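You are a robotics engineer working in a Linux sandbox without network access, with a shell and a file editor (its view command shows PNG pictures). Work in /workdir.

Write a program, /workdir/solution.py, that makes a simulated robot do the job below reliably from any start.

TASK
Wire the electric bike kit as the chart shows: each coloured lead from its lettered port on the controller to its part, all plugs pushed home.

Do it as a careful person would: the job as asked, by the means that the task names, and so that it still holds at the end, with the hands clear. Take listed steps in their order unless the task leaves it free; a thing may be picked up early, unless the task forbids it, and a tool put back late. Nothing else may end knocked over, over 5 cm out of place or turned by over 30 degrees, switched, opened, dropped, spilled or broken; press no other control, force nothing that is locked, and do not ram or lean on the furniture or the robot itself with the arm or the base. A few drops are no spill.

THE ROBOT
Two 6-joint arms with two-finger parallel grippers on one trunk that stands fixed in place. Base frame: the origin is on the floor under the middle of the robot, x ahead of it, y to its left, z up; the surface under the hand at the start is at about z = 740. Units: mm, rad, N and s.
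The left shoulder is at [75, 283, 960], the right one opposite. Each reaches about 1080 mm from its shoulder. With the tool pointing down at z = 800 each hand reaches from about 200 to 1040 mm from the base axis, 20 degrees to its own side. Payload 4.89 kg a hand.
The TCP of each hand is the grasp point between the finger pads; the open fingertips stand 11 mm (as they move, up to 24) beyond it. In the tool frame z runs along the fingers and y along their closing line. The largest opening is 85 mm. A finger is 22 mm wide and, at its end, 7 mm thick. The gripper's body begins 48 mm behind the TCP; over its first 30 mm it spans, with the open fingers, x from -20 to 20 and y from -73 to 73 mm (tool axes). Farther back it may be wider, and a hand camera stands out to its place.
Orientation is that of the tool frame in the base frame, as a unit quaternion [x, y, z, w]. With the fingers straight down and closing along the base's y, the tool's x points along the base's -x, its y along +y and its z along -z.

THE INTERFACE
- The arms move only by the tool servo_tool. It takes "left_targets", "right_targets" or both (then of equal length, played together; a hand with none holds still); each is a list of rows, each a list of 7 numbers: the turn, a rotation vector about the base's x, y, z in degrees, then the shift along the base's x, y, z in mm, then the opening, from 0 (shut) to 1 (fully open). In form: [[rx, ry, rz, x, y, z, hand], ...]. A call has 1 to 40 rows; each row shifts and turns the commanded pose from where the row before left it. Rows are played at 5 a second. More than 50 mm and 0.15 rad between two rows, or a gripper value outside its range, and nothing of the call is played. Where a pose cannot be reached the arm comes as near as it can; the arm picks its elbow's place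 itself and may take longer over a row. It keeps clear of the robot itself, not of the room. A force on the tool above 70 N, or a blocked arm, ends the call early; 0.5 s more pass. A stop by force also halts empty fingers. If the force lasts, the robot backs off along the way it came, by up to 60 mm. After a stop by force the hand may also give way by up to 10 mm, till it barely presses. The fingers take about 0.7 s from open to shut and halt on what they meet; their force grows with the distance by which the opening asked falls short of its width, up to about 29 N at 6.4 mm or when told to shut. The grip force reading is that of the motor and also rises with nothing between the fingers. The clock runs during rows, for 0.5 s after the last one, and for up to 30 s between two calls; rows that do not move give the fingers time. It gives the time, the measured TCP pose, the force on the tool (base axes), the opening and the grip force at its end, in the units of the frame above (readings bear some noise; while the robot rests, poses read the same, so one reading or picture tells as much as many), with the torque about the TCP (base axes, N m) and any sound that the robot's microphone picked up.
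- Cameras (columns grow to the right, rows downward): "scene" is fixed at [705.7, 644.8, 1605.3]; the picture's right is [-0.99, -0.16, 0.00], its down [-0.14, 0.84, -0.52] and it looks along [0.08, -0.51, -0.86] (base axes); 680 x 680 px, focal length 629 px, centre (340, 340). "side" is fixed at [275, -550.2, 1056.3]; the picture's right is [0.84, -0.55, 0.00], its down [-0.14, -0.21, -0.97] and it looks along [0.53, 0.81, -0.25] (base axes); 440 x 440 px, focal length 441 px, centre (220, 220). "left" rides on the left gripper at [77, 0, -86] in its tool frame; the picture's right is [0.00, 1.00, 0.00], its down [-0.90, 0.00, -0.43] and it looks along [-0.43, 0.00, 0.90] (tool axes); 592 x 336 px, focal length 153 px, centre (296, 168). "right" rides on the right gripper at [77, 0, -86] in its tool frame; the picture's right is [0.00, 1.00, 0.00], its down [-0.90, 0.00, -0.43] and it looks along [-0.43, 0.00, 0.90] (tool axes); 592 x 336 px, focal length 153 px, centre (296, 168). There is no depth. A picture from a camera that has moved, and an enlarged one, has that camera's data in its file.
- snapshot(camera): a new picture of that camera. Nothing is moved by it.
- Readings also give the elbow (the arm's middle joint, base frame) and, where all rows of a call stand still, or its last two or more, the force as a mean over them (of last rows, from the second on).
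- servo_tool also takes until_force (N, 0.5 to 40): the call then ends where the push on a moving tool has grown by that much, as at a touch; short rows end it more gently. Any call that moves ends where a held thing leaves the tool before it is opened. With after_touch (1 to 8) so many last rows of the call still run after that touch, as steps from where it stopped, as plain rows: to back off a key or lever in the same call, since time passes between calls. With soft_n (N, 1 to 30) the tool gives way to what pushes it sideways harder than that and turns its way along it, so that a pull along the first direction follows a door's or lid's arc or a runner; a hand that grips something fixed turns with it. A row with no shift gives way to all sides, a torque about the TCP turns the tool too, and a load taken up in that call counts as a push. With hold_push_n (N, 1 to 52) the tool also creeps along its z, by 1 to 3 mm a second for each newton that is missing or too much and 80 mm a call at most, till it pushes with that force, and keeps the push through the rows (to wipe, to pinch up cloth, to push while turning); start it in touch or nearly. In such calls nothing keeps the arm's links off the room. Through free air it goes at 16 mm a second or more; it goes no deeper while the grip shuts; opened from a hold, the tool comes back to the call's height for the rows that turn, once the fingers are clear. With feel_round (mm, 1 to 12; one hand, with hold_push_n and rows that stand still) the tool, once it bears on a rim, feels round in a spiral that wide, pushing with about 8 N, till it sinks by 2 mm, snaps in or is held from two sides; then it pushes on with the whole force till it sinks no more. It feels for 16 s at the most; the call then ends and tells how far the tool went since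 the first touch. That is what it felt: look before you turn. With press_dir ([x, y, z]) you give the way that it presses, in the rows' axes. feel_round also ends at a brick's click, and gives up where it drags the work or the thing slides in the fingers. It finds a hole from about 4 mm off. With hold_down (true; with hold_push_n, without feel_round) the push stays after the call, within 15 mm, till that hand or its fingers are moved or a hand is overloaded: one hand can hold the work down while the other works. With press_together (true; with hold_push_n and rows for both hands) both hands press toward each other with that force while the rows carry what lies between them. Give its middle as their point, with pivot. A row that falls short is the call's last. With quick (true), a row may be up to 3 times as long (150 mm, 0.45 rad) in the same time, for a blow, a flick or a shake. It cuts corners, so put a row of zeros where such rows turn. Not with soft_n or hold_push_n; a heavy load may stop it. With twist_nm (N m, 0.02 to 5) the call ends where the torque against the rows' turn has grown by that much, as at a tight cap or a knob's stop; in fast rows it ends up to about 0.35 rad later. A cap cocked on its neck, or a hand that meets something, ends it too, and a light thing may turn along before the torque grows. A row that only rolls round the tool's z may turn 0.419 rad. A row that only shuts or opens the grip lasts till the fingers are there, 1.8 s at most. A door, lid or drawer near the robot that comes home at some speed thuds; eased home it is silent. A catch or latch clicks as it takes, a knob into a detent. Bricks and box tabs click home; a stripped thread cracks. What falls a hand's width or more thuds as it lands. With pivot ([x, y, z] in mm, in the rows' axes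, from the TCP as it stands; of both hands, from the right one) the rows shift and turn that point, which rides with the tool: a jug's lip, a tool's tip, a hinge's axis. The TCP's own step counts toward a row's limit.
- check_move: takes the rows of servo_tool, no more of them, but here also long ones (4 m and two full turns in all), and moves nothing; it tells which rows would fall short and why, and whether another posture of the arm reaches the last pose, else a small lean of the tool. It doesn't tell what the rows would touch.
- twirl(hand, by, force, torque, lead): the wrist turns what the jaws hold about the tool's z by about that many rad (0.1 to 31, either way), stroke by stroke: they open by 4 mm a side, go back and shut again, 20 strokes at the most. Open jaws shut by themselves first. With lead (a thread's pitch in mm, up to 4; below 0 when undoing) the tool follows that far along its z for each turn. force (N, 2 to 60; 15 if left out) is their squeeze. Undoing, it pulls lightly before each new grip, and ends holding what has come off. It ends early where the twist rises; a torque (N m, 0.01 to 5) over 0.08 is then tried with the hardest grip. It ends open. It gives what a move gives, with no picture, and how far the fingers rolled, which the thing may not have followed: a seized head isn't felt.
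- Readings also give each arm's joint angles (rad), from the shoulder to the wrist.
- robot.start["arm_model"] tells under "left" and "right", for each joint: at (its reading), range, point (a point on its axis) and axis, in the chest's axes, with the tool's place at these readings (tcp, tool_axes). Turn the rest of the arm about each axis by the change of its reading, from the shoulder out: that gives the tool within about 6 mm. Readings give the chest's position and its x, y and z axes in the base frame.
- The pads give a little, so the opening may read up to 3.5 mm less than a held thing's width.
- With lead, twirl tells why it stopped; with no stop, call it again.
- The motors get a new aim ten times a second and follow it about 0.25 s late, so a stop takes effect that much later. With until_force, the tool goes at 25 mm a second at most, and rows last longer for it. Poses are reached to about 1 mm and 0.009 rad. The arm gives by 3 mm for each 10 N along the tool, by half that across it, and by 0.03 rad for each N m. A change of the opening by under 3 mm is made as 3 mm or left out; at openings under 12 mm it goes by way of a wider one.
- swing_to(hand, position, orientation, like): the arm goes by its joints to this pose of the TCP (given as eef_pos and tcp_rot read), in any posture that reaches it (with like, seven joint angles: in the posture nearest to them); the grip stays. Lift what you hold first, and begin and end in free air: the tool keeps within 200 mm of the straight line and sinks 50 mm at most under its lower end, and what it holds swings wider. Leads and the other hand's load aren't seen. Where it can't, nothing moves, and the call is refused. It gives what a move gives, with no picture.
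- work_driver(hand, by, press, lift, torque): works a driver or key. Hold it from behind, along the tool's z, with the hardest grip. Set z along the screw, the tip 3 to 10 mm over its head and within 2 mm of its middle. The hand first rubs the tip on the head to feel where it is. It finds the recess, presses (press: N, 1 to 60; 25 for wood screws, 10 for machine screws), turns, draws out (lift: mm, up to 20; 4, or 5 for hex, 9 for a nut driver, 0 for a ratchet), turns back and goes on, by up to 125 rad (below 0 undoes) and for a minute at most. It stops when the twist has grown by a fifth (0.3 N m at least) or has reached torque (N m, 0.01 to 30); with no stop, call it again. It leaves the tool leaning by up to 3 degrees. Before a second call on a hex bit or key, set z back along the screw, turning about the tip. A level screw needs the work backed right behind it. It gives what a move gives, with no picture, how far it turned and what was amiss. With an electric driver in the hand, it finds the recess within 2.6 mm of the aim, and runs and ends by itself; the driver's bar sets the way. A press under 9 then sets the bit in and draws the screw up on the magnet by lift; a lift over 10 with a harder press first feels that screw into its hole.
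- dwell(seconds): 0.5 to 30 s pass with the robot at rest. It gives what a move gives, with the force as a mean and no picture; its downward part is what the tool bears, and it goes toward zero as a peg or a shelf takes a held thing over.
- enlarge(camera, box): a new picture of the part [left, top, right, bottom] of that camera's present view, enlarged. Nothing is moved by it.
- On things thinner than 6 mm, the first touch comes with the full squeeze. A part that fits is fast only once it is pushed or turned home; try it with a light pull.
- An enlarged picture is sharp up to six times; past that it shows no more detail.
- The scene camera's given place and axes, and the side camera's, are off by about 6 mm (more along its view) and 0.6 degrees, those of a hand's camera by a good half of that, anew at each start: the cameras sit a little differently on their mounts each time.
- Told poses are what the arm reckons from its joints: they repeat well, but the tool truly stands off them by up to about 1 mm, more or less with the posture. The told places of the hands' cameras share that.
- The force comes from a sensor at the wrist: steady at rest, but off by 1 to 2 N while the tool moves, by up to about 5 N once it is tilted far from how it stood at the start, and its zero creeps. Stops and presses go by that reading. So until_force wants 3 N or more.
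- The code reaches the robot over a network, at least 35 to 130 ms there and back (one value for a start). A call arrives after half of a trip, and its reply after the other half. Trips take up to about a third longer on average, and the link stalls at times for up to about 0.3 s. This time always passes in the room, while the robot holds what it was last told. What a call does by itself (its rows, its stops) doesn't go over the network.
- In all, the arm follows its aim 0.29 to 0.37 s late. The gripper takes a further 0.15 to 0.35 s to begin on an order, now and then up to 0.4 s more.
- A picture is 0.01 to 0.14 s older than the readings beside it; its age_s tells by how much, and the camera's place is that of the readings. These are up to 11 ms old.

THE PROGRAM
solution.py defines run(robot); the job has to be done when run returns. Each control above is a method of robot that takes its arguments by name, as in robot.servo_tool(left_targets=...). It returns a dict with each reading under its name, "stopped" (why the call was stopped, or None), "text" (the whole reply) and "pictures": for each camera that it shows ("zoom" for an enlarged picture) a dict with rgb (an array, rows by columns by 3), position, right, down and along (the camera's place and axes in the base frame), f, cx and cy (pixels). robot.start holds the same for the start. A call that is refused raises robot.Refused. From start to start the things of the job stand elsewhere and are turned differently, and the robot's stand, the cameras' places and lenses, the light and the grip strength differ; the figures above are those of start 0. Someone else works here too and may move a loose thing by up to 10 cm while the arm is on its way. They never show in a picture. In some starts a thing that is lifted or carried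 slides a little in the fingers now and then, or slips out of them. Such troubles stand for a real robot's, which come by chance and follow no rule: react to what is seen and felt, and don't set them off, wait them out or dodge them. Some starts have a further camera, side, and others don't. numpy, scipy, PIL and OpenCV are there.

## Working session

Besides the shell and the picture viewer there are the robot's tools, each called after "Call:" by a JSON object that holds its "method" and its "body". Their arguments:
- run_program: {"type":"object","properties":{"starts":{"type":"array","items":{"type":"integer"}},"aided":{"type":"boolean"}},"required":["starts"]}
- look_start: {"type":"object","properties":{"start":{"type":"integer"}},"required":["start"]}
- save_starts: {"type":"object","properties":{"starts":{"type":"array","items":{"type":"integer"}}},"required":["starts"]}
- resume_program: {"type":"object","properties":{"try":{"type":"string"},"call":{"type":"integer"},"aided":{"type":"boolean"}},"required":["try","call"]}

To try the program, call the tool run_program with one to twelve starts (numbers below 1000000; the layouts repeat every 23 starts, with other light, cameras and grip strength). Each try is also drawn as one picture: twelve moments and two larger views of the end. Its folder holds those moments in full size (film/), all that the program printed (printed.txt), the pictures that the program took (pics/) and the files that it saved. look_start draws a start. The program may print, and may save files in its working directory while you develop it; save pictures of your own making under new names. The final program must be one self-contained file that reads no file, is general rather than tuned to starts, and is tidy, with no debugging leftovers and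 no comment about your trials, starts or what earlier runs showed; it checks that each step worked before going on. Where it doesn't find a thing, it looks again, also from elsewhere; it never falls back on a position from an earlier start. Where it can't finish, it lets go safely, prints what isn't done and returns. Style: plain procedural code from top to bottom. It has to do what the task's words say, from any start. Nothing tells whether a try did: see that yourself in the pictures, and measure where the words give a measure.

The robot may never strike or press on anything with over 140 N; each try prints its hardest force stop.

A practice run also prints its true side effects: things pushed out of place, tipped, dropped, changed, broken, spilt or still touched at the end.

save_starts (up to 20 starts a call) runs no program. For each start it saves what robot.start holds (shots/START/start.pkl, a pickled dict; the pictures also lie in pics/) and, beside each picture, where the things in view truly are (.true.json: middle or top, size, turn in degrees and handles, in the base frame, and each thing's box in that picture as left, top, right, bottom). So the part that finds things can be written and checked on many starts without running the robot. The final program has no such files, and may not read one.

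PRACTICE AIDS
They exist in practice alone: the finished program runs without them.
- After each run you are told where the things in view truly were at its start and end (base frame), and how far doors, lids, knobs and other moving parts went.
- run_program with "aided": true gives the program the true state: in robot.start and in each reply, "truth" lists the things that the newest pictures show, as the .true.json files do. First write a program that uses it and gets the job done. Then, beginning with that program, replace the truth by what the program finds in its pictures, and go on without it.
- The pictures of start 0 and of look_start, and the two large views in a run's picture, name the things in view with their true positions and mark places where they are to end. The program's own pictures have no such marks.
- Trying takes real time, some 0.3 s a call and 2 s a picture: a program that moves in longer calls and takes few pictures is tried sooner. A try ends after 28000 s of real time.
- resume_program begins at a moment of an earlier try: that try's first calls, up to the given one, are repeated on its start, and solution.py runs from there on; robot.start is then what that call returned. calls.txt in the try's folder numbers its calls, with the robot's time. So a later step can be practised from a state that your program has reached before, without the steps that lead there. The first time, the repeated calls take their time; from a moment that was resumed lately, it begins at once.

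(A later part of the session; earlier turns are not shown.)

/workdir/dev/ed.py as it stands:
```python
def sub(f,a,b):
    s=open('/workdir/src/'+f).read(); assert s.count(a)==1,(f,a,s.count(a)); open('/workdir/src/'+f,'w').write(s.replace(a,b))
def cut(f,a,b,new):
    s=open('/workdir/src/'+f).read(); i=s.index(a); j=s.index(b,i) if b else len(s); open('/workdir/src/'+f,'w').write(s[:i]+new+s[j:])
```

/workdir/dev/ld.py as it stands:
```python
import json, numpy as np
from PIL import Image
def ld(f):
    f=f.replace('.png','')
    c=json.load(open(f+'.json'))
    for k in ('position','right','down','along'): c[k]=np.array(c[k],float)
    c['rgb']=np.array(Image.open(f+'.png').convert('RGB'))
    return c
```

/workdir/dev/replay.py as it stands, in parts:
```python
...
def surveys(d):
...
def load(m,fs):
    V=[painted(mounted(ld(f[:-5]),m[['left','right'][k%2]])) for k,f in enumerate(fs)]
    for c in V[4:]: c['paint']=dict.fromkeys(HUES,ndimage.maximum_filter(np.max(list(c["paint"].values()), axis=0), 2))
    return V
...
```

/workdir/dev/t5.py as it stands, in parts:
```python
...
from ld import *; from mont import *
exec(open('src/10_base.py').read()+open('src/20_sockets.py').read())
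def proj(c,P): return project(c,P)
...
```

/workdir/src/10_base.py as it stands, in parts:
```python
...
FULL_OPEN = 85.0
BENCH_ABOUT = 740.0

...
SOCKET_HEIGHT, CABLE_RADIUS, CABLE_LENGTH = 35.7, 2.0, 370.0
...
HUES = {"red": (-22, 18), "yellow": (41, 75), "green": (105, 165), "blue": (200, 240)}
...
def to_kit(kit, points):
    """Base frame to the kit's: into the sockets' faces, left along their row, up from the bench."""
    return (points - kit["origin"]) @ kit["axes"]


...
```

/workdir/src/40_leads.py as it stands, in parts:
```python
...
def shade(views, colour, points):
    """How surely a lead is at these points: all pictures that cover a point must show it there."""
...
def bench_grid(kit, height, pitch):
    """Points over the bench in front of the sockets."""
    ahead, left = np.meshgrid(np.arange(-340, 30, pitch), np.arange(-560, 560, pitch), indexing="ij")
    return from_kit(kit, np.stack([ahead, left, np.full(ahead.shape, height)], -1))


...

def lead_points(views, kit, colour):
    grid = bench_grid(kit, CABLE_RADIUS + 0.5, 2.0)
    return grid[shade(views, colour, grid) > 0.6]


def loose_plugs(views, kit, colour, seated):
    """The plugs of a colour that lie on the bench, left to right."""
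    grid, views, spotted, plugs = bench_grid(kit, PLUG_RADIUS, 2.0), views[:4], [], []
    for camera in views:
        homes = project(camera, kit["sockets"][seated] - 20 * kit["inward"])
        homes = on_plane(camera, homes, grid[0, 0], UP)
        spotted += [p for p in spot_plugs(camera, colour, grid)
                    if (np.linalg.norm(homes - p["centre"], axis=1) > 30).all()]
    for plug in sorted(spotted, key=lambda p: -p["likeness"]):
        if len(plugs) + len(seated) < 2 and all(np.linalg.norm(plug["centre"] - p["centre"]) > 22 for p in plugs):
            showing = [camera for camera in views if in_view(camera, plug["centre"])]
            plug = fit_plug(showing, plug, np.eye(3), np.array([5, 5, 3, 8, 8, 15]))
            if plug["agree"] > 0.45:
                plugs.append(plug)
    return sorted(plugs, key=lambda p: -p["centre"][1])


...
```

```bash
cd /workdir && cat src/70_plan.py src/90_run.py; cat dev/build.sh dev/dbg.py dev/brief.py dev/replay.py dev/ed.py
```

```text
# ---------------------------------------------------------------- choosing what to do

def first_try(state, kind, point):
    """Whether this kind of action has not yet been tried at about that point."""
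    return all(kind != was or np.linalg.norm(point - where) > 8 for was, where in state["tried"])


def hand_yaw(kit, plug):
    """The plug's heading, counted so that turning it to its socket bends the lead into a plain bow."""
    outward = kit["yaw"] + 90 * plug["side"]
    return outward + wrap(yaw_of(plug["axis"]) - outward)


def grasp_route(kit, plug):
    """Down to a plug and on to the front of its socket."""
    pose = grasp_pose(plug, hand_yaw(kit, plug))
    return way_down(kit, pose, 0) + carry_route(kit, pose, plug["socket"])


def lack_of_room(kit, plug):
    """How far a plug must come away from the housings before the hand can take it."""
    for away in range(0, 110, 10):
        moved = {**plug, "centre": plug["centre"] - away * kit["inward"]}
        if clear_of_kit(kit, [], grasp_route(kit, moved), GRASP_OPENING):
            break
    return away


def graspable(state, kit, views, plug):
    route, others = grasp_route(kit, plug), [colour for colour in HUES if colour != plug["colour"]]
    dbg(" connect?", plug["colour"], plug["socket"], [plug["agree"] > 0, abs(route[1][1][0]) < 150, first_try(state, "connect", plug["centre"]), clear_of_kit(kit, state["seated"], route, GRASP_OPENING), clear_of_leads(views, kit, others, route[1], GRASP_OPENING)])
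    return bool(plug["agree"] and abs(hand_yaw(kit, plug)) < 150 and first_try(state, "connect", plug["centre"])
                and clear_of_kit(kit, state["seated"], route, GRASP_OPENING)
                and clear_of_leads(views, kit, others, route[1], GRASP_OPENING))


def list_plugs(state, kit, views):
    """All plugs that are still to go in, each with its socket; a cable's end stands in for a plug not seen."""
    plugs = []
    for colour, sockets in kit["wiring"].items():
        seated = [k for k in sockets if k in state["seated"]]
        free = [k for k in sockets if k not in seated]
        found = loose_plugs(views, kit, colour, seated) if free else []
        points = lead_points(views, kit, colour)
        while len(found) < len(free) and len(points) > 30:
            known = [p["centre"] for p in found] + [kit["sockets"][k] for k in seated] + [points.mean(0)]
            end = points[np.linalg.norm(points - known[0], axis=1).argmax()]
            found.append({"colour": colour, "centre": end, "axis": unit(end - known[0]), "agree": 0.0})
        for plug, socket in zip(sorted(found, key=lambda p: -p["centre"][1]), free):
            plug = {**plug, "socket": socket, "side": 1 if socket == sockets[0] else -1, "anchor": seated}
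            plugs.append({**plug, "cramped": lack_of_room(kit, plug), "ready": graspable(state, kit, views, plug)})
    return plugs


def lead_cost(state, kit, plugs, colour):
    """How unwise it is to go on with this lead now: its own troubles, and the plugs that its bow would bury."""
    ends = kit["sockets"][kit["wiring"][colour]] - 40 * kit["inward"]
    depth = 0.63 * np.sqrt(CABLE_LENGTH ** 2 - np.sum((ends[1] - ends[0]) ** 2))
    t = np.linspace(0, 1, 40)[:, None]
    bow = ends[0] + (ends[1] - ends[0]) * t * t * (3 - 2 * t) - 3 * t * (1 - t) * depth * kit["inward"]
    cost = 0.0
    for plug in plugs:
        if plug["colour"] == colour:
            cost += 0.8 * (not plug["ready"]) + 0.2 * state["moves"][plug["socket"]] ** 2 - 6 * len(plug["anchor"])
            cost -= 0.003 * to_kit(kit, plug["centre"])[0]
        else:
            cost += np.clip((50 - np.linalg.norm((bow - plug["centre"])[:, :2], axis=1).min()) / 25, 0, 1)
    return cost


def stir(kit, plugs, first):
    """How much connecting this plug first would drag or shove the other plug of its lead."""
    spans = [np.linalg.norm(p["centre"] - kit["sockets"][first["socket"]] + 60 * kit["inward"])
             for p in plugs if p["colour"] == first["colour"] and p is not first]
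    return sum(max(3 * (span - 330), 290 - span, 0) for span in spans)


def try_connect(robot, state, kit, plug):
    """Connect a plug with a hand that reaches it and its socket; whether the arm went for it."""
    route, socket = grasp_route(kit, plug), kit["sockets"][plug["socket"]]
    for hand in hands_for(socket):
        if reaches(robot, state, hand, route + [tip_pose(socket - 5 * UP, kit["yaw"], TILT)]):
            dbg("CONNECT", hand, plug["colour"], plug["socket"])
            state["tried"].append(("connect", plug["centre"]))
            if connect(robot, state, kit, hand, plug, route[1]):
                state["seated"].add(plug["socket"])
                dbg("   SEATED")
            withdraw(robot, state, kit, hand)
            return True
    dbg("   out of reach")
    return False


def cable_spots(views, kit, plug):
    """Points of a plug's own cable that lie on the bench, each with the cable's heading there."""
    points, spots = lead_points(views, kit, plug["colour"]), []
    away = np.linalg.norm(points - plug["centre"], axis=1)
    for distance in range(40, 240, 10):
        for point in clusters(points[abs(away - distance) < 1.5], 15):
            near = points[np.linalg.norm(points - point, axis=1) < 10]
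            if 6 < len(near) < 45:
                spots.append((near.mean(0), yaw_of(np.linalg.svd(near - near.mean(0))[2][0])))
    return spots


def possible_holds(views, kit, plug):
    """Ways to get hold of a plug's lead, the most promising first."""
    centre, holds = plug["centre"], []
    barrel = [(centre, yaw_of(plug["axis"]))] if plug["agree"] else []
    for point, yaw in barrel + cable_spots(views, kit, plug):
        distance, ground = np.linalg.norm(point - centre), point - to_kit(kit, point)[2] * UP
        hold = {"kind": "lift", "point": point, "distance": distance, "over": 0.0, "leeway": 3.0,
                "opening": CABLE_OPENING if distance else GRASP_OPENING + 2}
        yaw = wrap(2 * yaw) / 2
        for turned in (yaw, yaw - 180 * np.sign(yaw)):
            cost = distance + abs(turned) / 100
            low = ground if distance or to_kit(kit, centre)[2] < PLUG_RADIUS + 2.5 else centre - 5.5 * UP
            holds.append({**hold, "pose": tip_pose(low, turned, 0), "cost": cost})
            if not distance:  # The fingers' ends may stand on a cable that lies beside the barrel.
                holds.append({**hold, "pose": tip_pose(low, turned, 0), "cost": cost + 75, "over": 5.0, "leeway": 4.8})
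        for beyond in (17, 20, 23) if plug["cramped"] else ():
            tip = ground + (beyond + (0 if distance else 6)) * kit["inward"]
            holds.append({**hold, "kind": "rake", "pose": tip_pose(tip, kit["yaw"], 20), "opening": 0.0,
                          "leeway": 2.3 if distance else 5.0, "cost": distance + 50 + beyond / 10})
    return sorted(holds, key=lambda hold: hold["cost"])


def rake_routes(kit, plug, hold):
    place, angles = hold["pose"]
    sweep = 15 + plug["cramped"] + 0.3 * hold["distance"]
    sweep = min(sweep, 125 + to_kit(kit, hold["point"])[0])
    return [[(place - sweep * kit["inward"], angles)]] if sweep > 22 else []


def lift_routes(views, kit, plug, hold):
    """Routes for the holding hand that leave the plug in the open and well turned, the best first."""
    strangers = [lead_points(views[2:4], kit, colour) for colour in HUES if colour != plug["colour"]]
    strangers = cKDTree(np.concatenate(strangers + [kit["sockets"]]))
    yaw, here = hand_yaw(kit, plug), to_kit(kit, plug["centre"])
    place, (held_yaw, _) = hold["pose"]
    wanted = kit["yaw"] + plug["side"] * np.clip((yaw - kit["yaw"]) * plug["side"], 20, 90)
    turn = np.clip(wanted - yaw, -100, 100) if hold["distance"] < 75 and plug["agree"] else 0.0
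    turn = np.clip(held_yaw + turn, -145, 145) - held_yaw
    arm = Rotation.from_euler("z", turn, degrees=True).apply(hold["point"] - plug["centre"])
    spans = ((-200 if plug["agree"] else -110, -95), (here[1] - 180, here[1] + 180), (here[2], here[2]))
    centres = from_kit(kit, box_points(spans, 8.0))
    room = [strangers.query(centres + along * heading(yaw + turn))[0] for along in (-25, -10, 5, 20)]
    room = np.min(room + [strangers.query(centres + arm)[0] + 10], axis=0)
    moved, held_ahead = np.linalg.norm(centres - plug["centre"], axis=1), to_kit(kit, centres + arm)[:, 0]
    cost = 0.08 * moved + 0.05 * abs(centres - kit["sockets"][plug["socket"]])[:, 1] - np.minimum(room, 45)
    cost += 100 * (moved < 30) + np.maximum(abs(held_ahead + 150) - 70, 0)
    height = np.clip(0.6 * hold["distance"] + 30, CARRY_HEIGHT - 5, 110)
    slack = np.zeros(3)
    for anchor in kit["sockets"][plug["anchor"]] - 60 * kit["inward"]:
        length = (CABLE_LENGTH - 45 - hold["distance"]) * (plug["agree"] > 0)
        length = max(length, np.linalg.norm(hold["point"] - anchor) - 10)
        cost += 3 * np.maximum(np.linalg.norm(centres + arm - anchor, axis=1) - length, 0)
        slack = 0.15 * height * unit(anchor - hold["point"])
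    routes = []
    for k in np.argsort(cost)[[0, 8, 30]]:
        goal = (place + centres[k] + arm - hold["point"], (held_yaw + turn, 0))
        routes.append([(place + height * UP + slack, hold["pose"][1]), (goal[0] + height * UP + slack, goal[1]), goal])
    return routes


def try_free(robot, state, kit, views, plug):
    """Move a plug that cannot be connected as it lies to a better place; whether the arm went for it."""
    for hold in possible_holds(views, kit, plug):
        pose, opening, raking = hold["pose"], hold["opening"], hold["kind"] == "rake"
        colours = [colour for colour in HUES if raking or colour != plug["colour"]]
        if not (abs(pose[1][0]) < 150 and first_try(state, hold["kind"], hold["point"])
                and clear_of_kit(kit, state["seated"], way_down(kit, pose, 0), opening)
                and clear_of_leads(views, kit, colours, pose, opening, hold["over"])):
            continue
        routes = rake_routes(kit, plug, hold) if raking else lift_routes(views, kit, plug, hold)
        for route, hand in itertools.product(routes, hands_for(hold["point"])):
            if (clear_of_kit(kit, state["seated"], [pose] + route, opening)
                    and reaches(robot, state, hand, way_down(kit, pose, 0) + route)):
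                dbg("FREE", hand, plug["colour"], plug["socket"], hold["kind"], round(hold["distance"]), round(hold["cost"]), pose, route[-1])
                state["tried"].append((hold["kind"], hold["point"]))
                state["moves"][plug["socket"]] += 1
                (rake if raking else relocate)(robot, state, kit, hand, hold, route)
                withdraw(robot, state, kit, hand)
                return True
    dbg("   nofree", plug["colour"], plug["socket"])
    return False


def work_once(robot, state, kit, views):
    """Clear plugs from the housings first, then see one lead through at a time; whether anything could be done."""
    plugs = list_plugs(state, kit, views)
    dbg("plugs", [(p["colour"], p["socket"], p["centre"].round().tolist(), round(hand_yaw(kit, p)), round(p["agree"], 2), p["cramped"]) for p in plugs])
    for plug in sorted(plugs, key=lambda p: p["cramped"]):
        if plug["cramped"] and state["moves"][plug["socket"]] < 5 and try_free(robot, state, kit, views, plug):
            return True
    for colour in sorted(HUES, key=lambda colour: lead_cost(state, kit, plugs, colour)):
        own = sorted((plug for plug in plugs if plug["colour"] == colour), key=lambda plug: stir(kit, plugs, plug))
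        awkward = [plug for plug in own if not plug["ready"] and state["moves"][plug["socket"]] < 3]
        if (any(try_free(robot, state, kit, views, plug) for plug in awkward)
                or any(try_connect(robot, state, kit, plug) for plug in own if plug["ready"])
                or any(try_free(robot, state, kit, views, plug) for plug in own)):
            return True
    return False


# ---------------------------------------------------------------- the job

def find_kit(robot, state, views):
    """Find the sockets and calibrate the hands' cameras on them; None if they cannot be seen."""
    sockets = search_sockets(robot, state, views)
    if sockets is None:
        return None
    circle_ports(robot, state, views, sockets[2:6].mean(0), row_normal(sockets))
    sockets, calibrated = calibrate(state, views, sockets)
    dbg("DBG sockets", sockets.round(1).tolist())
    inward = row_normal(sockets)
    return {"sockets": sockets, "inward": inward, "yaw": yaw_of(inward), "origin": sockets.mean(0) - SOCKET_HEIGHT * UP,
            "axes": np.column_stack([inward, np.cross(UP, inward), UP])} if calibrated else None


def check_seated(robot, state, kit, views):
    """Strike off plugs that have left their sockets, and return those that are in but not home."""
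    closely = len(state["seated"]) == 8 or any("pop" in sound for sound in state["heard"])
    loose = {}
    for colour, sockets in kit["wiring"].items():
        for socket in state["seated"].intersection(sockets):
            barrel = kit["sockets"][socket] - np.arange(6, 26, 3)[:, None] * kit["inward"]
            there = shade(views, colour, barrel).mean() > 0.5
            plug = plug_at_socket(robot, state, kit, colour, socket) if closely or not there else None
            if plug and plug["gap"] > HOME_WITHIN:
                loose[socket] = plug
            elif not plug and not there:
                dbg("LOST", socket)
                state["seated"].remove(socket)
    if not loose:
        state["heard"].clear()
    return loose


def wire_up(robot, state, kit):
    """Look and act in turn until all plugs are home or nothing helps; the sockets that are done."""
    idle = 0
    for actions_left in range(40, -1, -1):
        views = survey(robot, state, kit, (190, 300, 130)[idle])
        dbg_survey(views, kit)
        loose = check_seated(robot, state, kit, views)
        done = state["seated"] - set(loose)
        move(robot, state, {hand: [parking(hand)] for hand in HANDS})
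        if len(done) == 8 or not actions_left:
            break
        pushable = [socket for socket in loose if state["pushes"][socket] < 2]
        if pushable:
            dbg("FREE again", pushable)
            state["pushes"][pushable[0]] += 1
            push_again(robot, state, kit, loose[pushable[0]], pushable[0])
        elif work_once(robot, state, kit, views):
            idle = 0
        elif idle < 2:
            idle += 1
            state["tried"].clear()
        else:
            break
    return done


def run(robot):
    state = {"now": robot.start, "heard": [], "opening": dict.fromkeys(HANDS, FULL_OPEN),
             "mount": {hand: np.zeros(6) for hand in HANDS},
             "seated": set(), "tried": [], "moves": [0] * 8, "pushes": [0] * 8}
    views = []
    kit = find_kit(robot, state, views)
    if kit is None:
        print("Not done: the sockets could not be found, so no lead is connected.")
        return
    kit["wiring"] = read_chart(robot, state, kit, views)
    dbg("wiring", kit["wiring"])
    if kit["wiring"] is None:
        print("Not done: the chart could not be read, so no lead is connected.")
        return
    done = wire_up(robot, state, kit)
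    unfinished = [colour for colour, sockets in kit["wiring"].items() if not done.issuperset(sockets)]
    print("Not done: these leads are not home at both ends: " + ", ".join(unfinished) if unfinished
          else "Done: all eight plugs are home.")
#!/bin/bash
# usage: build.sh [final]
cd /workdir
if [ "$1" = final ]; then cat src/*.py | grep -v -E '^\s*dbg(_[a-z]+)?\(|# dbg$' > solution.py; else cat src/*.py dev/dbg.py > solution.py; fi
python3 -m py_compile solution.py && wc -l solution.py


import time as _time
from PIL import Image as _Image
_LOG = []
_N = [0]
def dbg(*a):
    def f(v):
        if isinstance(v, np.ndarray): return str(np.round(v, 1).tolist())
        if isinstance(v, (float, np.floating)): return str(round(float(v), 2))
        if isinstance(v, tuple): return '(' + ' '.join(f(u) for u in v) + ')'
        return str(v).replace('np.float64', '').replace('np.True_', 'True').replace('np.False_', 'False')
    with open('log.txt', 'a') as o: o.write(' '.join(f(v) for v in a) + '\n')
def dbg_fit(camera, plug, name):
    im = cv2.resize(camera["rgb"], None, fx=2, fy=2)
    pts = plug_outline(plug["centre"], plug["axis"], camera["eye"])[0]
    for u in project(camera, pts): cv2.circle(im, tuple((u * 2).astype(int).tolist()), 2, (255, 0, 255), -1)
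    u = project(camera, plug["centre"] + 25 * plug["axis"]); cv2.circle(im, tuple((u * 2).astype(int).tolist()), 4, (0, 255, 255), 1)
    _N[0] += 1; _Image.fromarray(im).save('d%03d_%s.jpg' % (_N[0], name)); dbg('   pic', _N[0])
def dbg_survey(views, kit):
    g = bench_grid(kit, 4, 1.0)[::-1, ::-1]; out = np.zeros(g.shape, np.uint8); best = np.full(g.shape[:2], 1e9)
    for c in views[2:]:
        uv = project(c, g).astype(np.float32) - .5
        d = np.where(in_view(c, g), np.linalg.norm(g - c["eye"], axis=-1), 1e9)
        out[d < best] = cv2.remap(c["rgb"], uv[..., 0], uv[..., 1], cv2.INTER_LINEAR)[d < best]; best = np.minimum(best, d)
    _N[0] += 1; _Image.fromarray(out).save('d%03d_map.jpg' % _N[0]); dbg('SURVEY pic', _N[0])
import sys,re
for d in sys.argv[1:]:
    out=[];cur=''
    for l in open(d+'/log.txt'):
        l=l.strip()
        if l.startswith('SURVEY'): out.append(cur);cur='#'+l.split()[-1]
        elif l.startswith('CONNECT'): cur+=' C '+l[8:]
        elif l.startswith('FREE'): cur+=' F '+' '.join(l.split()[1:7])
        elif l.startswith('connect?') and 'False' in l: cur+=' x'+l.split()[1][0]+l.split()[2]+':'+''.join(c for c,v in zip('AYTKL',re.findall('True|False',l)) if v=='False')
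        elif l.startswith('call'):
            if 'UF' not in l or 'pop' in l or 'thud' in l: cur+=' !'+re.sub(r'stopped in row \d+ \(\w+ hand\): ','',l[5:])[:90]
        elif l.startswith('grip0'): cur+=' g0'+l[5:].replace(', 0.0,','').replace(', -0.0,','')
        elif l.startswith('grip'): cur+=' g'+' '.join(l.split()[1:5])+' '+' '.join(l.split()[6:])
        elif l.startswith('pushed'): cur+=' p'+' '.join(l.split()[1:4])
        elif l.startswith('SEATED'): cur+=' OK'
        elif l.startswith(('plug','pic','DBG','closed','connect?')): pass
        elif l.startswith('ring'): cur+=' noring' if 'None' in l else ''
        else: cur+=' '+l
    print(d);print('\n'.join(out[1:]+[cur]))
# offline planner check: replay.py rundir survey_index [seated...]
exec(open('/workdir/dev/lib.py').read())
exec(open('/workdir/dev/dbg.py').read().replace("with open('log.txt', 'a') as o: o.write(' '.join(f(v) for v in a) + '\\n')","print(*(f(v) for v in a))"))
dbg_fit=lambda *a:None
def surveys(d):
    m,so=runinfo(d); kit=mkkit(so); kit['inward']=kit['axes'][:,0]; kit['yaw']=yaw_of(kit['inward'])
    kit['wiring']={"green": [1, 2], "yellow": [3, 6], "red": [0, 4], "blue": [5, 7]}
    fs=sorted(glob.glob(d+'/pics/*zoom.json'),key=lambda f:int(f.split('/')[-1].split('_')[0]))
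    out=[];cur=[]
    for f in fs:
        j=json.load(open(f)); k=to_kit(kit,np.array(j['position']))
        if abs(k[2]-280)<4 and abs(k[0]+340)<4:
            if len(cur)>2: out.append(cur);cur=[]
            cur.append(f)
        elif cur and abs(k[2]-350)<4 and len(cur)<6: cur.append(f)
    out.append(cur)
    return m,kit,out
def load(m,fs):
    V=[painted(mounted(ld(f[:-5]),m[['left','right'][k%2]])) for k,f in enumerate(fs)]
    for c in V[4:]: c['paint']=dict.fromkeys(HUES,ndimage.maximum_filter(np.max(list(c["paint"].values()), axis=0), 2))
    return V
def plan(d,i,seated):
    global reaches,connect,rake,relocate,withdraw
    m,kit,S=surveys(d); V=load(m,S[i])
    state={"seated": set(seated), "tried": [], "moves": [0] * 8}
    reaches=lambda *a:True; connect=rake=relocate=withdraw=lambda *a:True
    t=time.time(); work_once(None,state,kit,V); print('cpu',time.time()-t)
    return kit,V,state
if __name__=='__main__' and len(sys.argv)>2:
    plan(sys.argv[1],int(sys.argv[2]),map(int,sys.argv[3:]))
def sub(f,a,b):
    s=open('/workdir/src/'+f).read(); assert s.count(a)==1,(f,a,s.count(a)); open('/workdir/src/'+f,'w').write(s.replace(a,b))
def cut(f,a,b,new):
    s=open('/workdir/src/'+f).read(); i=s.index(a); j=s.index(b,i) if b else len(s); open('/workdir/src/'+f,'w').write(s[:i]+new+s[j:])
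```

```bash
cd /workdir && cat dev/lib.py && ls runs/014_start0 | tail -20 && ls runs/014_start0/pics | tail; nproc
```

```text
import sys,glob,json,re,time; sys.path.insert(0,'/workdir/dev')
from ld import *; from mont import *
exec(''.join(open(f).read() for f in sorted(glob.glob('/workdir/src/*.py'))))
dbg=dbg_fit=dbg_survey=lambda *a:None
np.set_printoptions(suppress=True,precision=1,linewidth=220)
def runinfo(d):
    import os; L=open(d+('/log.txt' if os.path.exists(d+'/log.txt') else '/printed.txt')).read().split('\n')
    x=np.array(eval(re.search(r'\[.*?\]',[l for l in L if l.startswith('DBG calib')][-1]).group(0)))
    so=np.array(eval([l for l in L if l.startswith('DBG sockets')][-1][12:]))
    return {'left':x[:6],'right':x[7:13]},so
def topmap(cam,z,x0=560,x1=960,y0=-480,y1=520,k=1):
    X,Y=np.meshgrid(np.arange(x1,x0,-1/k),np.arange(y1,y0,-1/k),indexing='ij')
    uv=project(cam,np.stack([X,Y,0*X+z],-1)).astype(np.float32)-.5
    return cv2.remap(cam['rgb'],uv[...,0],uv[...,1],cv2.INTER_LINEAR)
def truth(s):
    T=json.load(open(glob.glob(f'/workdir/shots/{s}/pics/*scene*.true.json')[0]))['things']
    return T
def hand_of(p,mid): return 'left' if p['position'][1]>mid else 'right'
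def mkkit(so):
    inw=row_normal(so); o=so.mean(0)-35.7*UP
    return {'origin':o,'axes':np.column_stack([inw,np.cross(UP,inw),UP]),'sockets':so}
d017_hand.jpg
d018_map.jpg
d019_near.jpg
d020_hand.jpg
d021_map.jpg
d022_near.jpg
d023_hand.jpg
d024_map.jpg
d025_map.jpg
d026_map.jpg
d027_near.jpg
d028_hand.jpg
d029_map.jpg
d030_map.jpg
film
film.png
log.txt
pics
printed.txt
solution.py
336_zoom.json
336_zoom.png
352_zoom.json
352_zoom.png
353_zoom.json
353_zoom.png
355_zoom.json
355_zoom.png
356_zoom.json
356_zoom.png
2
```

View /workdir/runs/014_start0/d030_map.jpg

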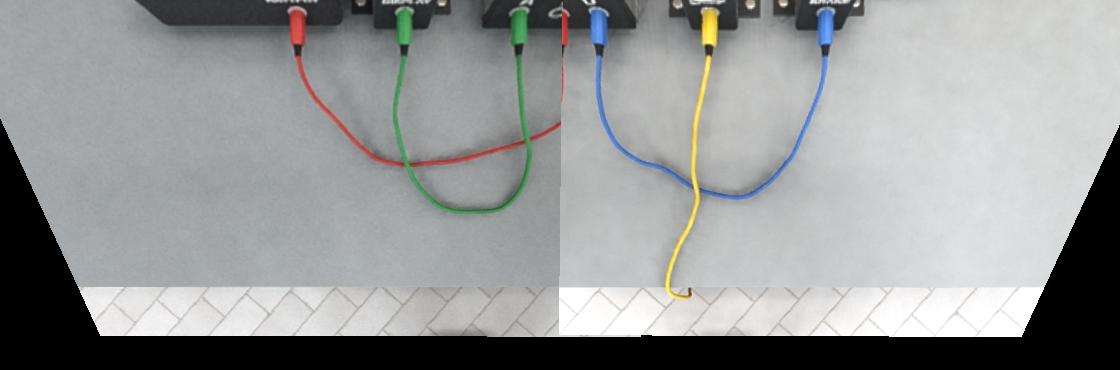

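View /workdir/runs/014_start0/film.png

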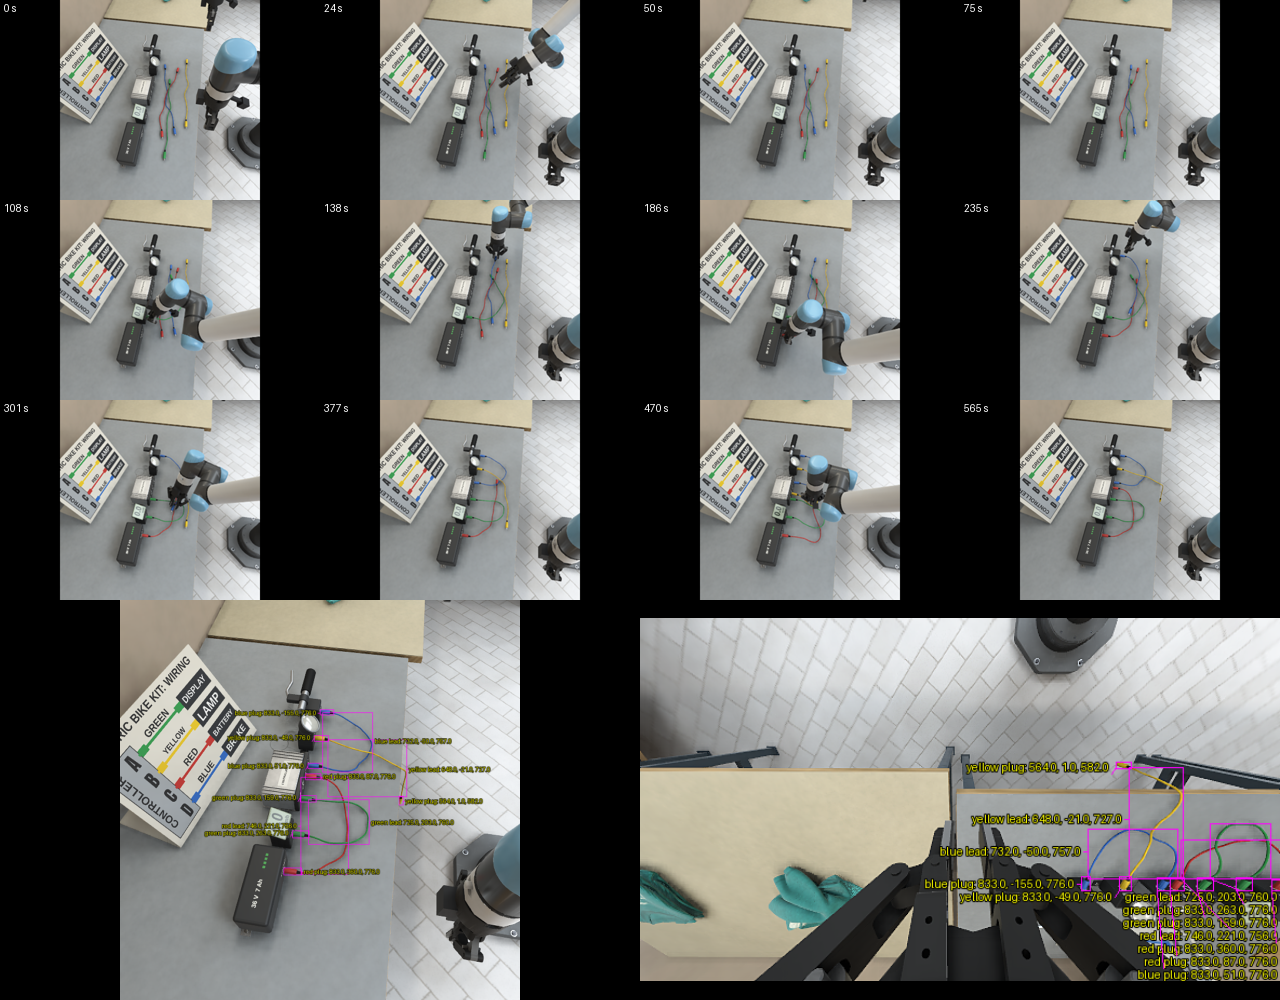

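```bash
cd /workdir && cat > /tmp/t1.py <<'E'
import sys; sys.argv=sys.argv[:1]
exec(open('/workdir/dev/replay.py').read())
m,kit,S=surveys('/workdir/runs/014_start0'); V=load(m,S[-1]); print(len(V))
for h in (2.5,5,8,11,14,17,20,25,30,35):
    g=bench_grid(kit,h,2.0)
    for nm,vs in (('all',V),('4',V[:4]),('steep',V[2:4])):
        p=to_kit(kit,g[shade(vs,'yellow',g)>0.6])
        print(h,nm,len(p),(p[:,0].min().round(),p[:,0].max().round()) if len(p) else '',end=' | ')
    print()
E
python3 /tmp/t1.py
```

```text
4
2.5 all 27 (np.float64(-310.0), np.float64(-248.0)) | 2.5 4 27 (np.float64(-310.0), np.float64(-248.0)) | 2.5 steep 37 (np.float64(-270.0), np.float64(-136.0)) | 
5 all 36 (np.float64(-310.0), np.float64(-240.0)) | 5 4 36 (np.float64(-310.0), np.float64(-240.0)) | 5 steep 59 (np.float64(-268.0), np.float64(-186.0)) | 
8 all 87 (np.float64(-310.0), np.float64(-176.0)) | 8 4 87 (np.float64(-310.0), np.float64(-176.0)) | 8 steep 121 (np.float64(-268.0), np.float64(-136.0)) | 
11 all 127 (np.float64(-310.0), np.float64(-170.0)) | 11 4 127 (np.float64(-310.0), np.float64(-170.0)) | 11 steep 146 (np.float64(-266.0), np.float64(-166.0)) | 
14 all 141 (np.float64(-310.0), np.float64(-156.0)) | 14 4 141 (np.float64(-310.0), np.float64(-156.0)) | 14 steep 151 (np.float64(-266.0), np.float64(-156.0)) | 
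17 all 147 (np.float64(-310.0), np.float64(-148.0)) | 17 4 147 (np.float64(-310.0), np.float64(-148.0)) | 17 steep 162 (np.float64(-266.0), np.float64(-148.0)) | 
20 all 141 (np.float64(-312.0), np.float64(-134.0)) | 20 4 141 (np.float64(-312.0), np.float64(-134.0)) | 20 steep 174 (np.float64(-264.0), np.float64(-6.0)) | 
25 all 159 (np.float64(-312.0), np.float64(2.0)) | 25 4 159 (np.float64(-312.0), np.float64(2.0)) | 25 steep 243 (np.float64(-262.0), np.float64(2.0)) | 
30 all 207 (np.float64(-312.0), np.float64(2.0)) | 30 4 207 (np.float64(-312.0), np.float64(2.0)) | 30 steep 316 (np.float64(-262.0), np.float64(2.0)) | 
35 all 208 (np.float64(-312.0), np.float64(2.0)) | 35 4 208 (np.float64(-312.0), np.float64(2.0)) | 35 steep 339 (np.float64(-260.0), np.float64(2.0)) | 
```

```bash
cd /workdir && cat > /tmp/e.py <<'E'
exec(open('/workdir/dev/ed.py').read())
sub('10_base.py','BENCH_ABOUT = 740.0','BENCH_ABOUT, BENCH_DEPTH = 740.0, 250.0')
cut('40_leads.py','def lead_points','def loose_plugs','''def lead_points(views, kit, colour):
    """Points of a lead over the bench, each at the least height at which all pictures agree on it."""
    found = np.zeros((0, 3))
    for height in (CABLE_RADIUS + 0.5, 8, 13, 18):
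        grid = bench_grid(kit, height, 2.0)
        points = grid[shade(views, colour, grid) > 0.6]
        points = points[to_kit(kit, points)[:, 0] > 5 - BENCH_DEPTH]
        if len(found):
            points = points[cKDTree(found[:, :2]).query(points[:, :2])[0] > 9]
        found = np.concatenate([found, points])
    return found


''')
sub('70_plan.py','for distance in range(40, 240, 10):','for distance in range(40 if plug["agree"] else 20, 240, 10):')
sub('70_plan.py','if hold["distance"] < 75 and plug["agree"] else 0.0','if hold["distance"] < 75 else 0.0')
sub('70_plan.py','strangers = [lead_points(views[2:4], kit, colour) for colour in HUES if colour != plug["colour"]]','strangers = [lead_points(views, kit, colour) for colour in HUES if colour != plug["colour"]]')
E
python3 /tmp/e.py; python3 dev/replay.py runs/014_start0 -1 0 1 2 4 5 6 7;  python3 dev/replay.py runs/014_start7 0; python3 dev/replay.py runs/014_start4 0
```

```text
 connect? yellow 3 [False, False, True, True, True]
plugs [('yellow', 3, [603.0, -3.0, 748.0], 169, 0.0, 0)]
FREE right yellow 3 lift 18 19 ([619.6, -10.8, 764.6] (-23.52 0)) ([747.5, 7.1, 764.6] (-102.74 0))
cpu 2.183354616165161
 connect? green 1 [True, True, True, True, True]
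 connect? green 2 [True, True, True, False, True]
 connect? yellow 3 [True, True, True, True, True]
 connect? yellow 6 [True, True, True, True, True]
 connect? red 0 [True, True, True, False, False]
 connect? red 4 [True, True, True, False, True]
 connect? blue 5 [True, True, True, False, True]
 connect? blue 7 [True, True, True, True, True]
plugs [('green', 1, [738.0, 418.0, 746.0], 99, (0.99), 0), ('green', 2, [801.0, 3.0, 745.0], -83, (0.95), 30), ('yellow', 3, [629.0, 279.0, 746.0], 90, (1.0), 0), ('yellow', 6, [629.0, -141.0, 745.0], -90, (1.0), 0), ('red', 0, [806.0, 162.0, 745.0], 96, (0.98), 40), ('red', 4, [845.0, -256.0, 747.0], -86, (0.95), 50), ('blue', 5, [807.0, 295.0, 745.0], 84, (0.97), 40), ('blue', 7, [741.0, -116.0, 746.0], -89, (1.0), 0)]
FREE left green 2 rake 50 102 ([800.9, 52.7, 766.2] (0.06 20)) ([740.8, 52.6, 766.2] (0.06 20))
cpu 4.426020622253418
 connect? green 1 [True, True, True, False, True]
 connect? green 2 [True, True, True, True, True]
 connect? yellow 3 [True, True, True, True, True]
 connect? yellow 6 [True, True, True, True, False]
 connect? red 0 [True, True, True, False, True]
 connect? red 4 [True, True, True, False, True]
 connect? blue 5 [True, True, True, True, False]
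 connect? blue 7 [True, True, True, True, True]
plugs [('green', 1, [787.0, 317.0, 747.0], 86, (1.0), 10), ('green', 2, [751.0, -100.0, 745.0], -94, (0.93), 0), ('yellow', 3, [669.0, 361.0, 747.0], 86, (1.0), 0), ('yellow', 6, [642.0, -58.0, 746.0], -94, (0.84), 0), ('red', 0, [831.0, 286.0, 746.0], 88, (0.99), 60), ('red', 4, [813.0, -134.0, 745.0], -92, (0.93), 60), ('blue', 5, [688.0, 205.0, 747.0], 87, (0.92), 0), ('blue', 7, [642.0, -213.0, 746.0], -96, (1.0), 0)]
FREE left green 1 rake 0 52 ([801.5, 317.4, 766.8] (-0.02 20)) ([776.5, 317.4, 766.8] (-0.02 20))
cpu 4.8614842891693115
```

```bash
cd /workdir && dev/build.sh
```

```text
1178 solution.py
```

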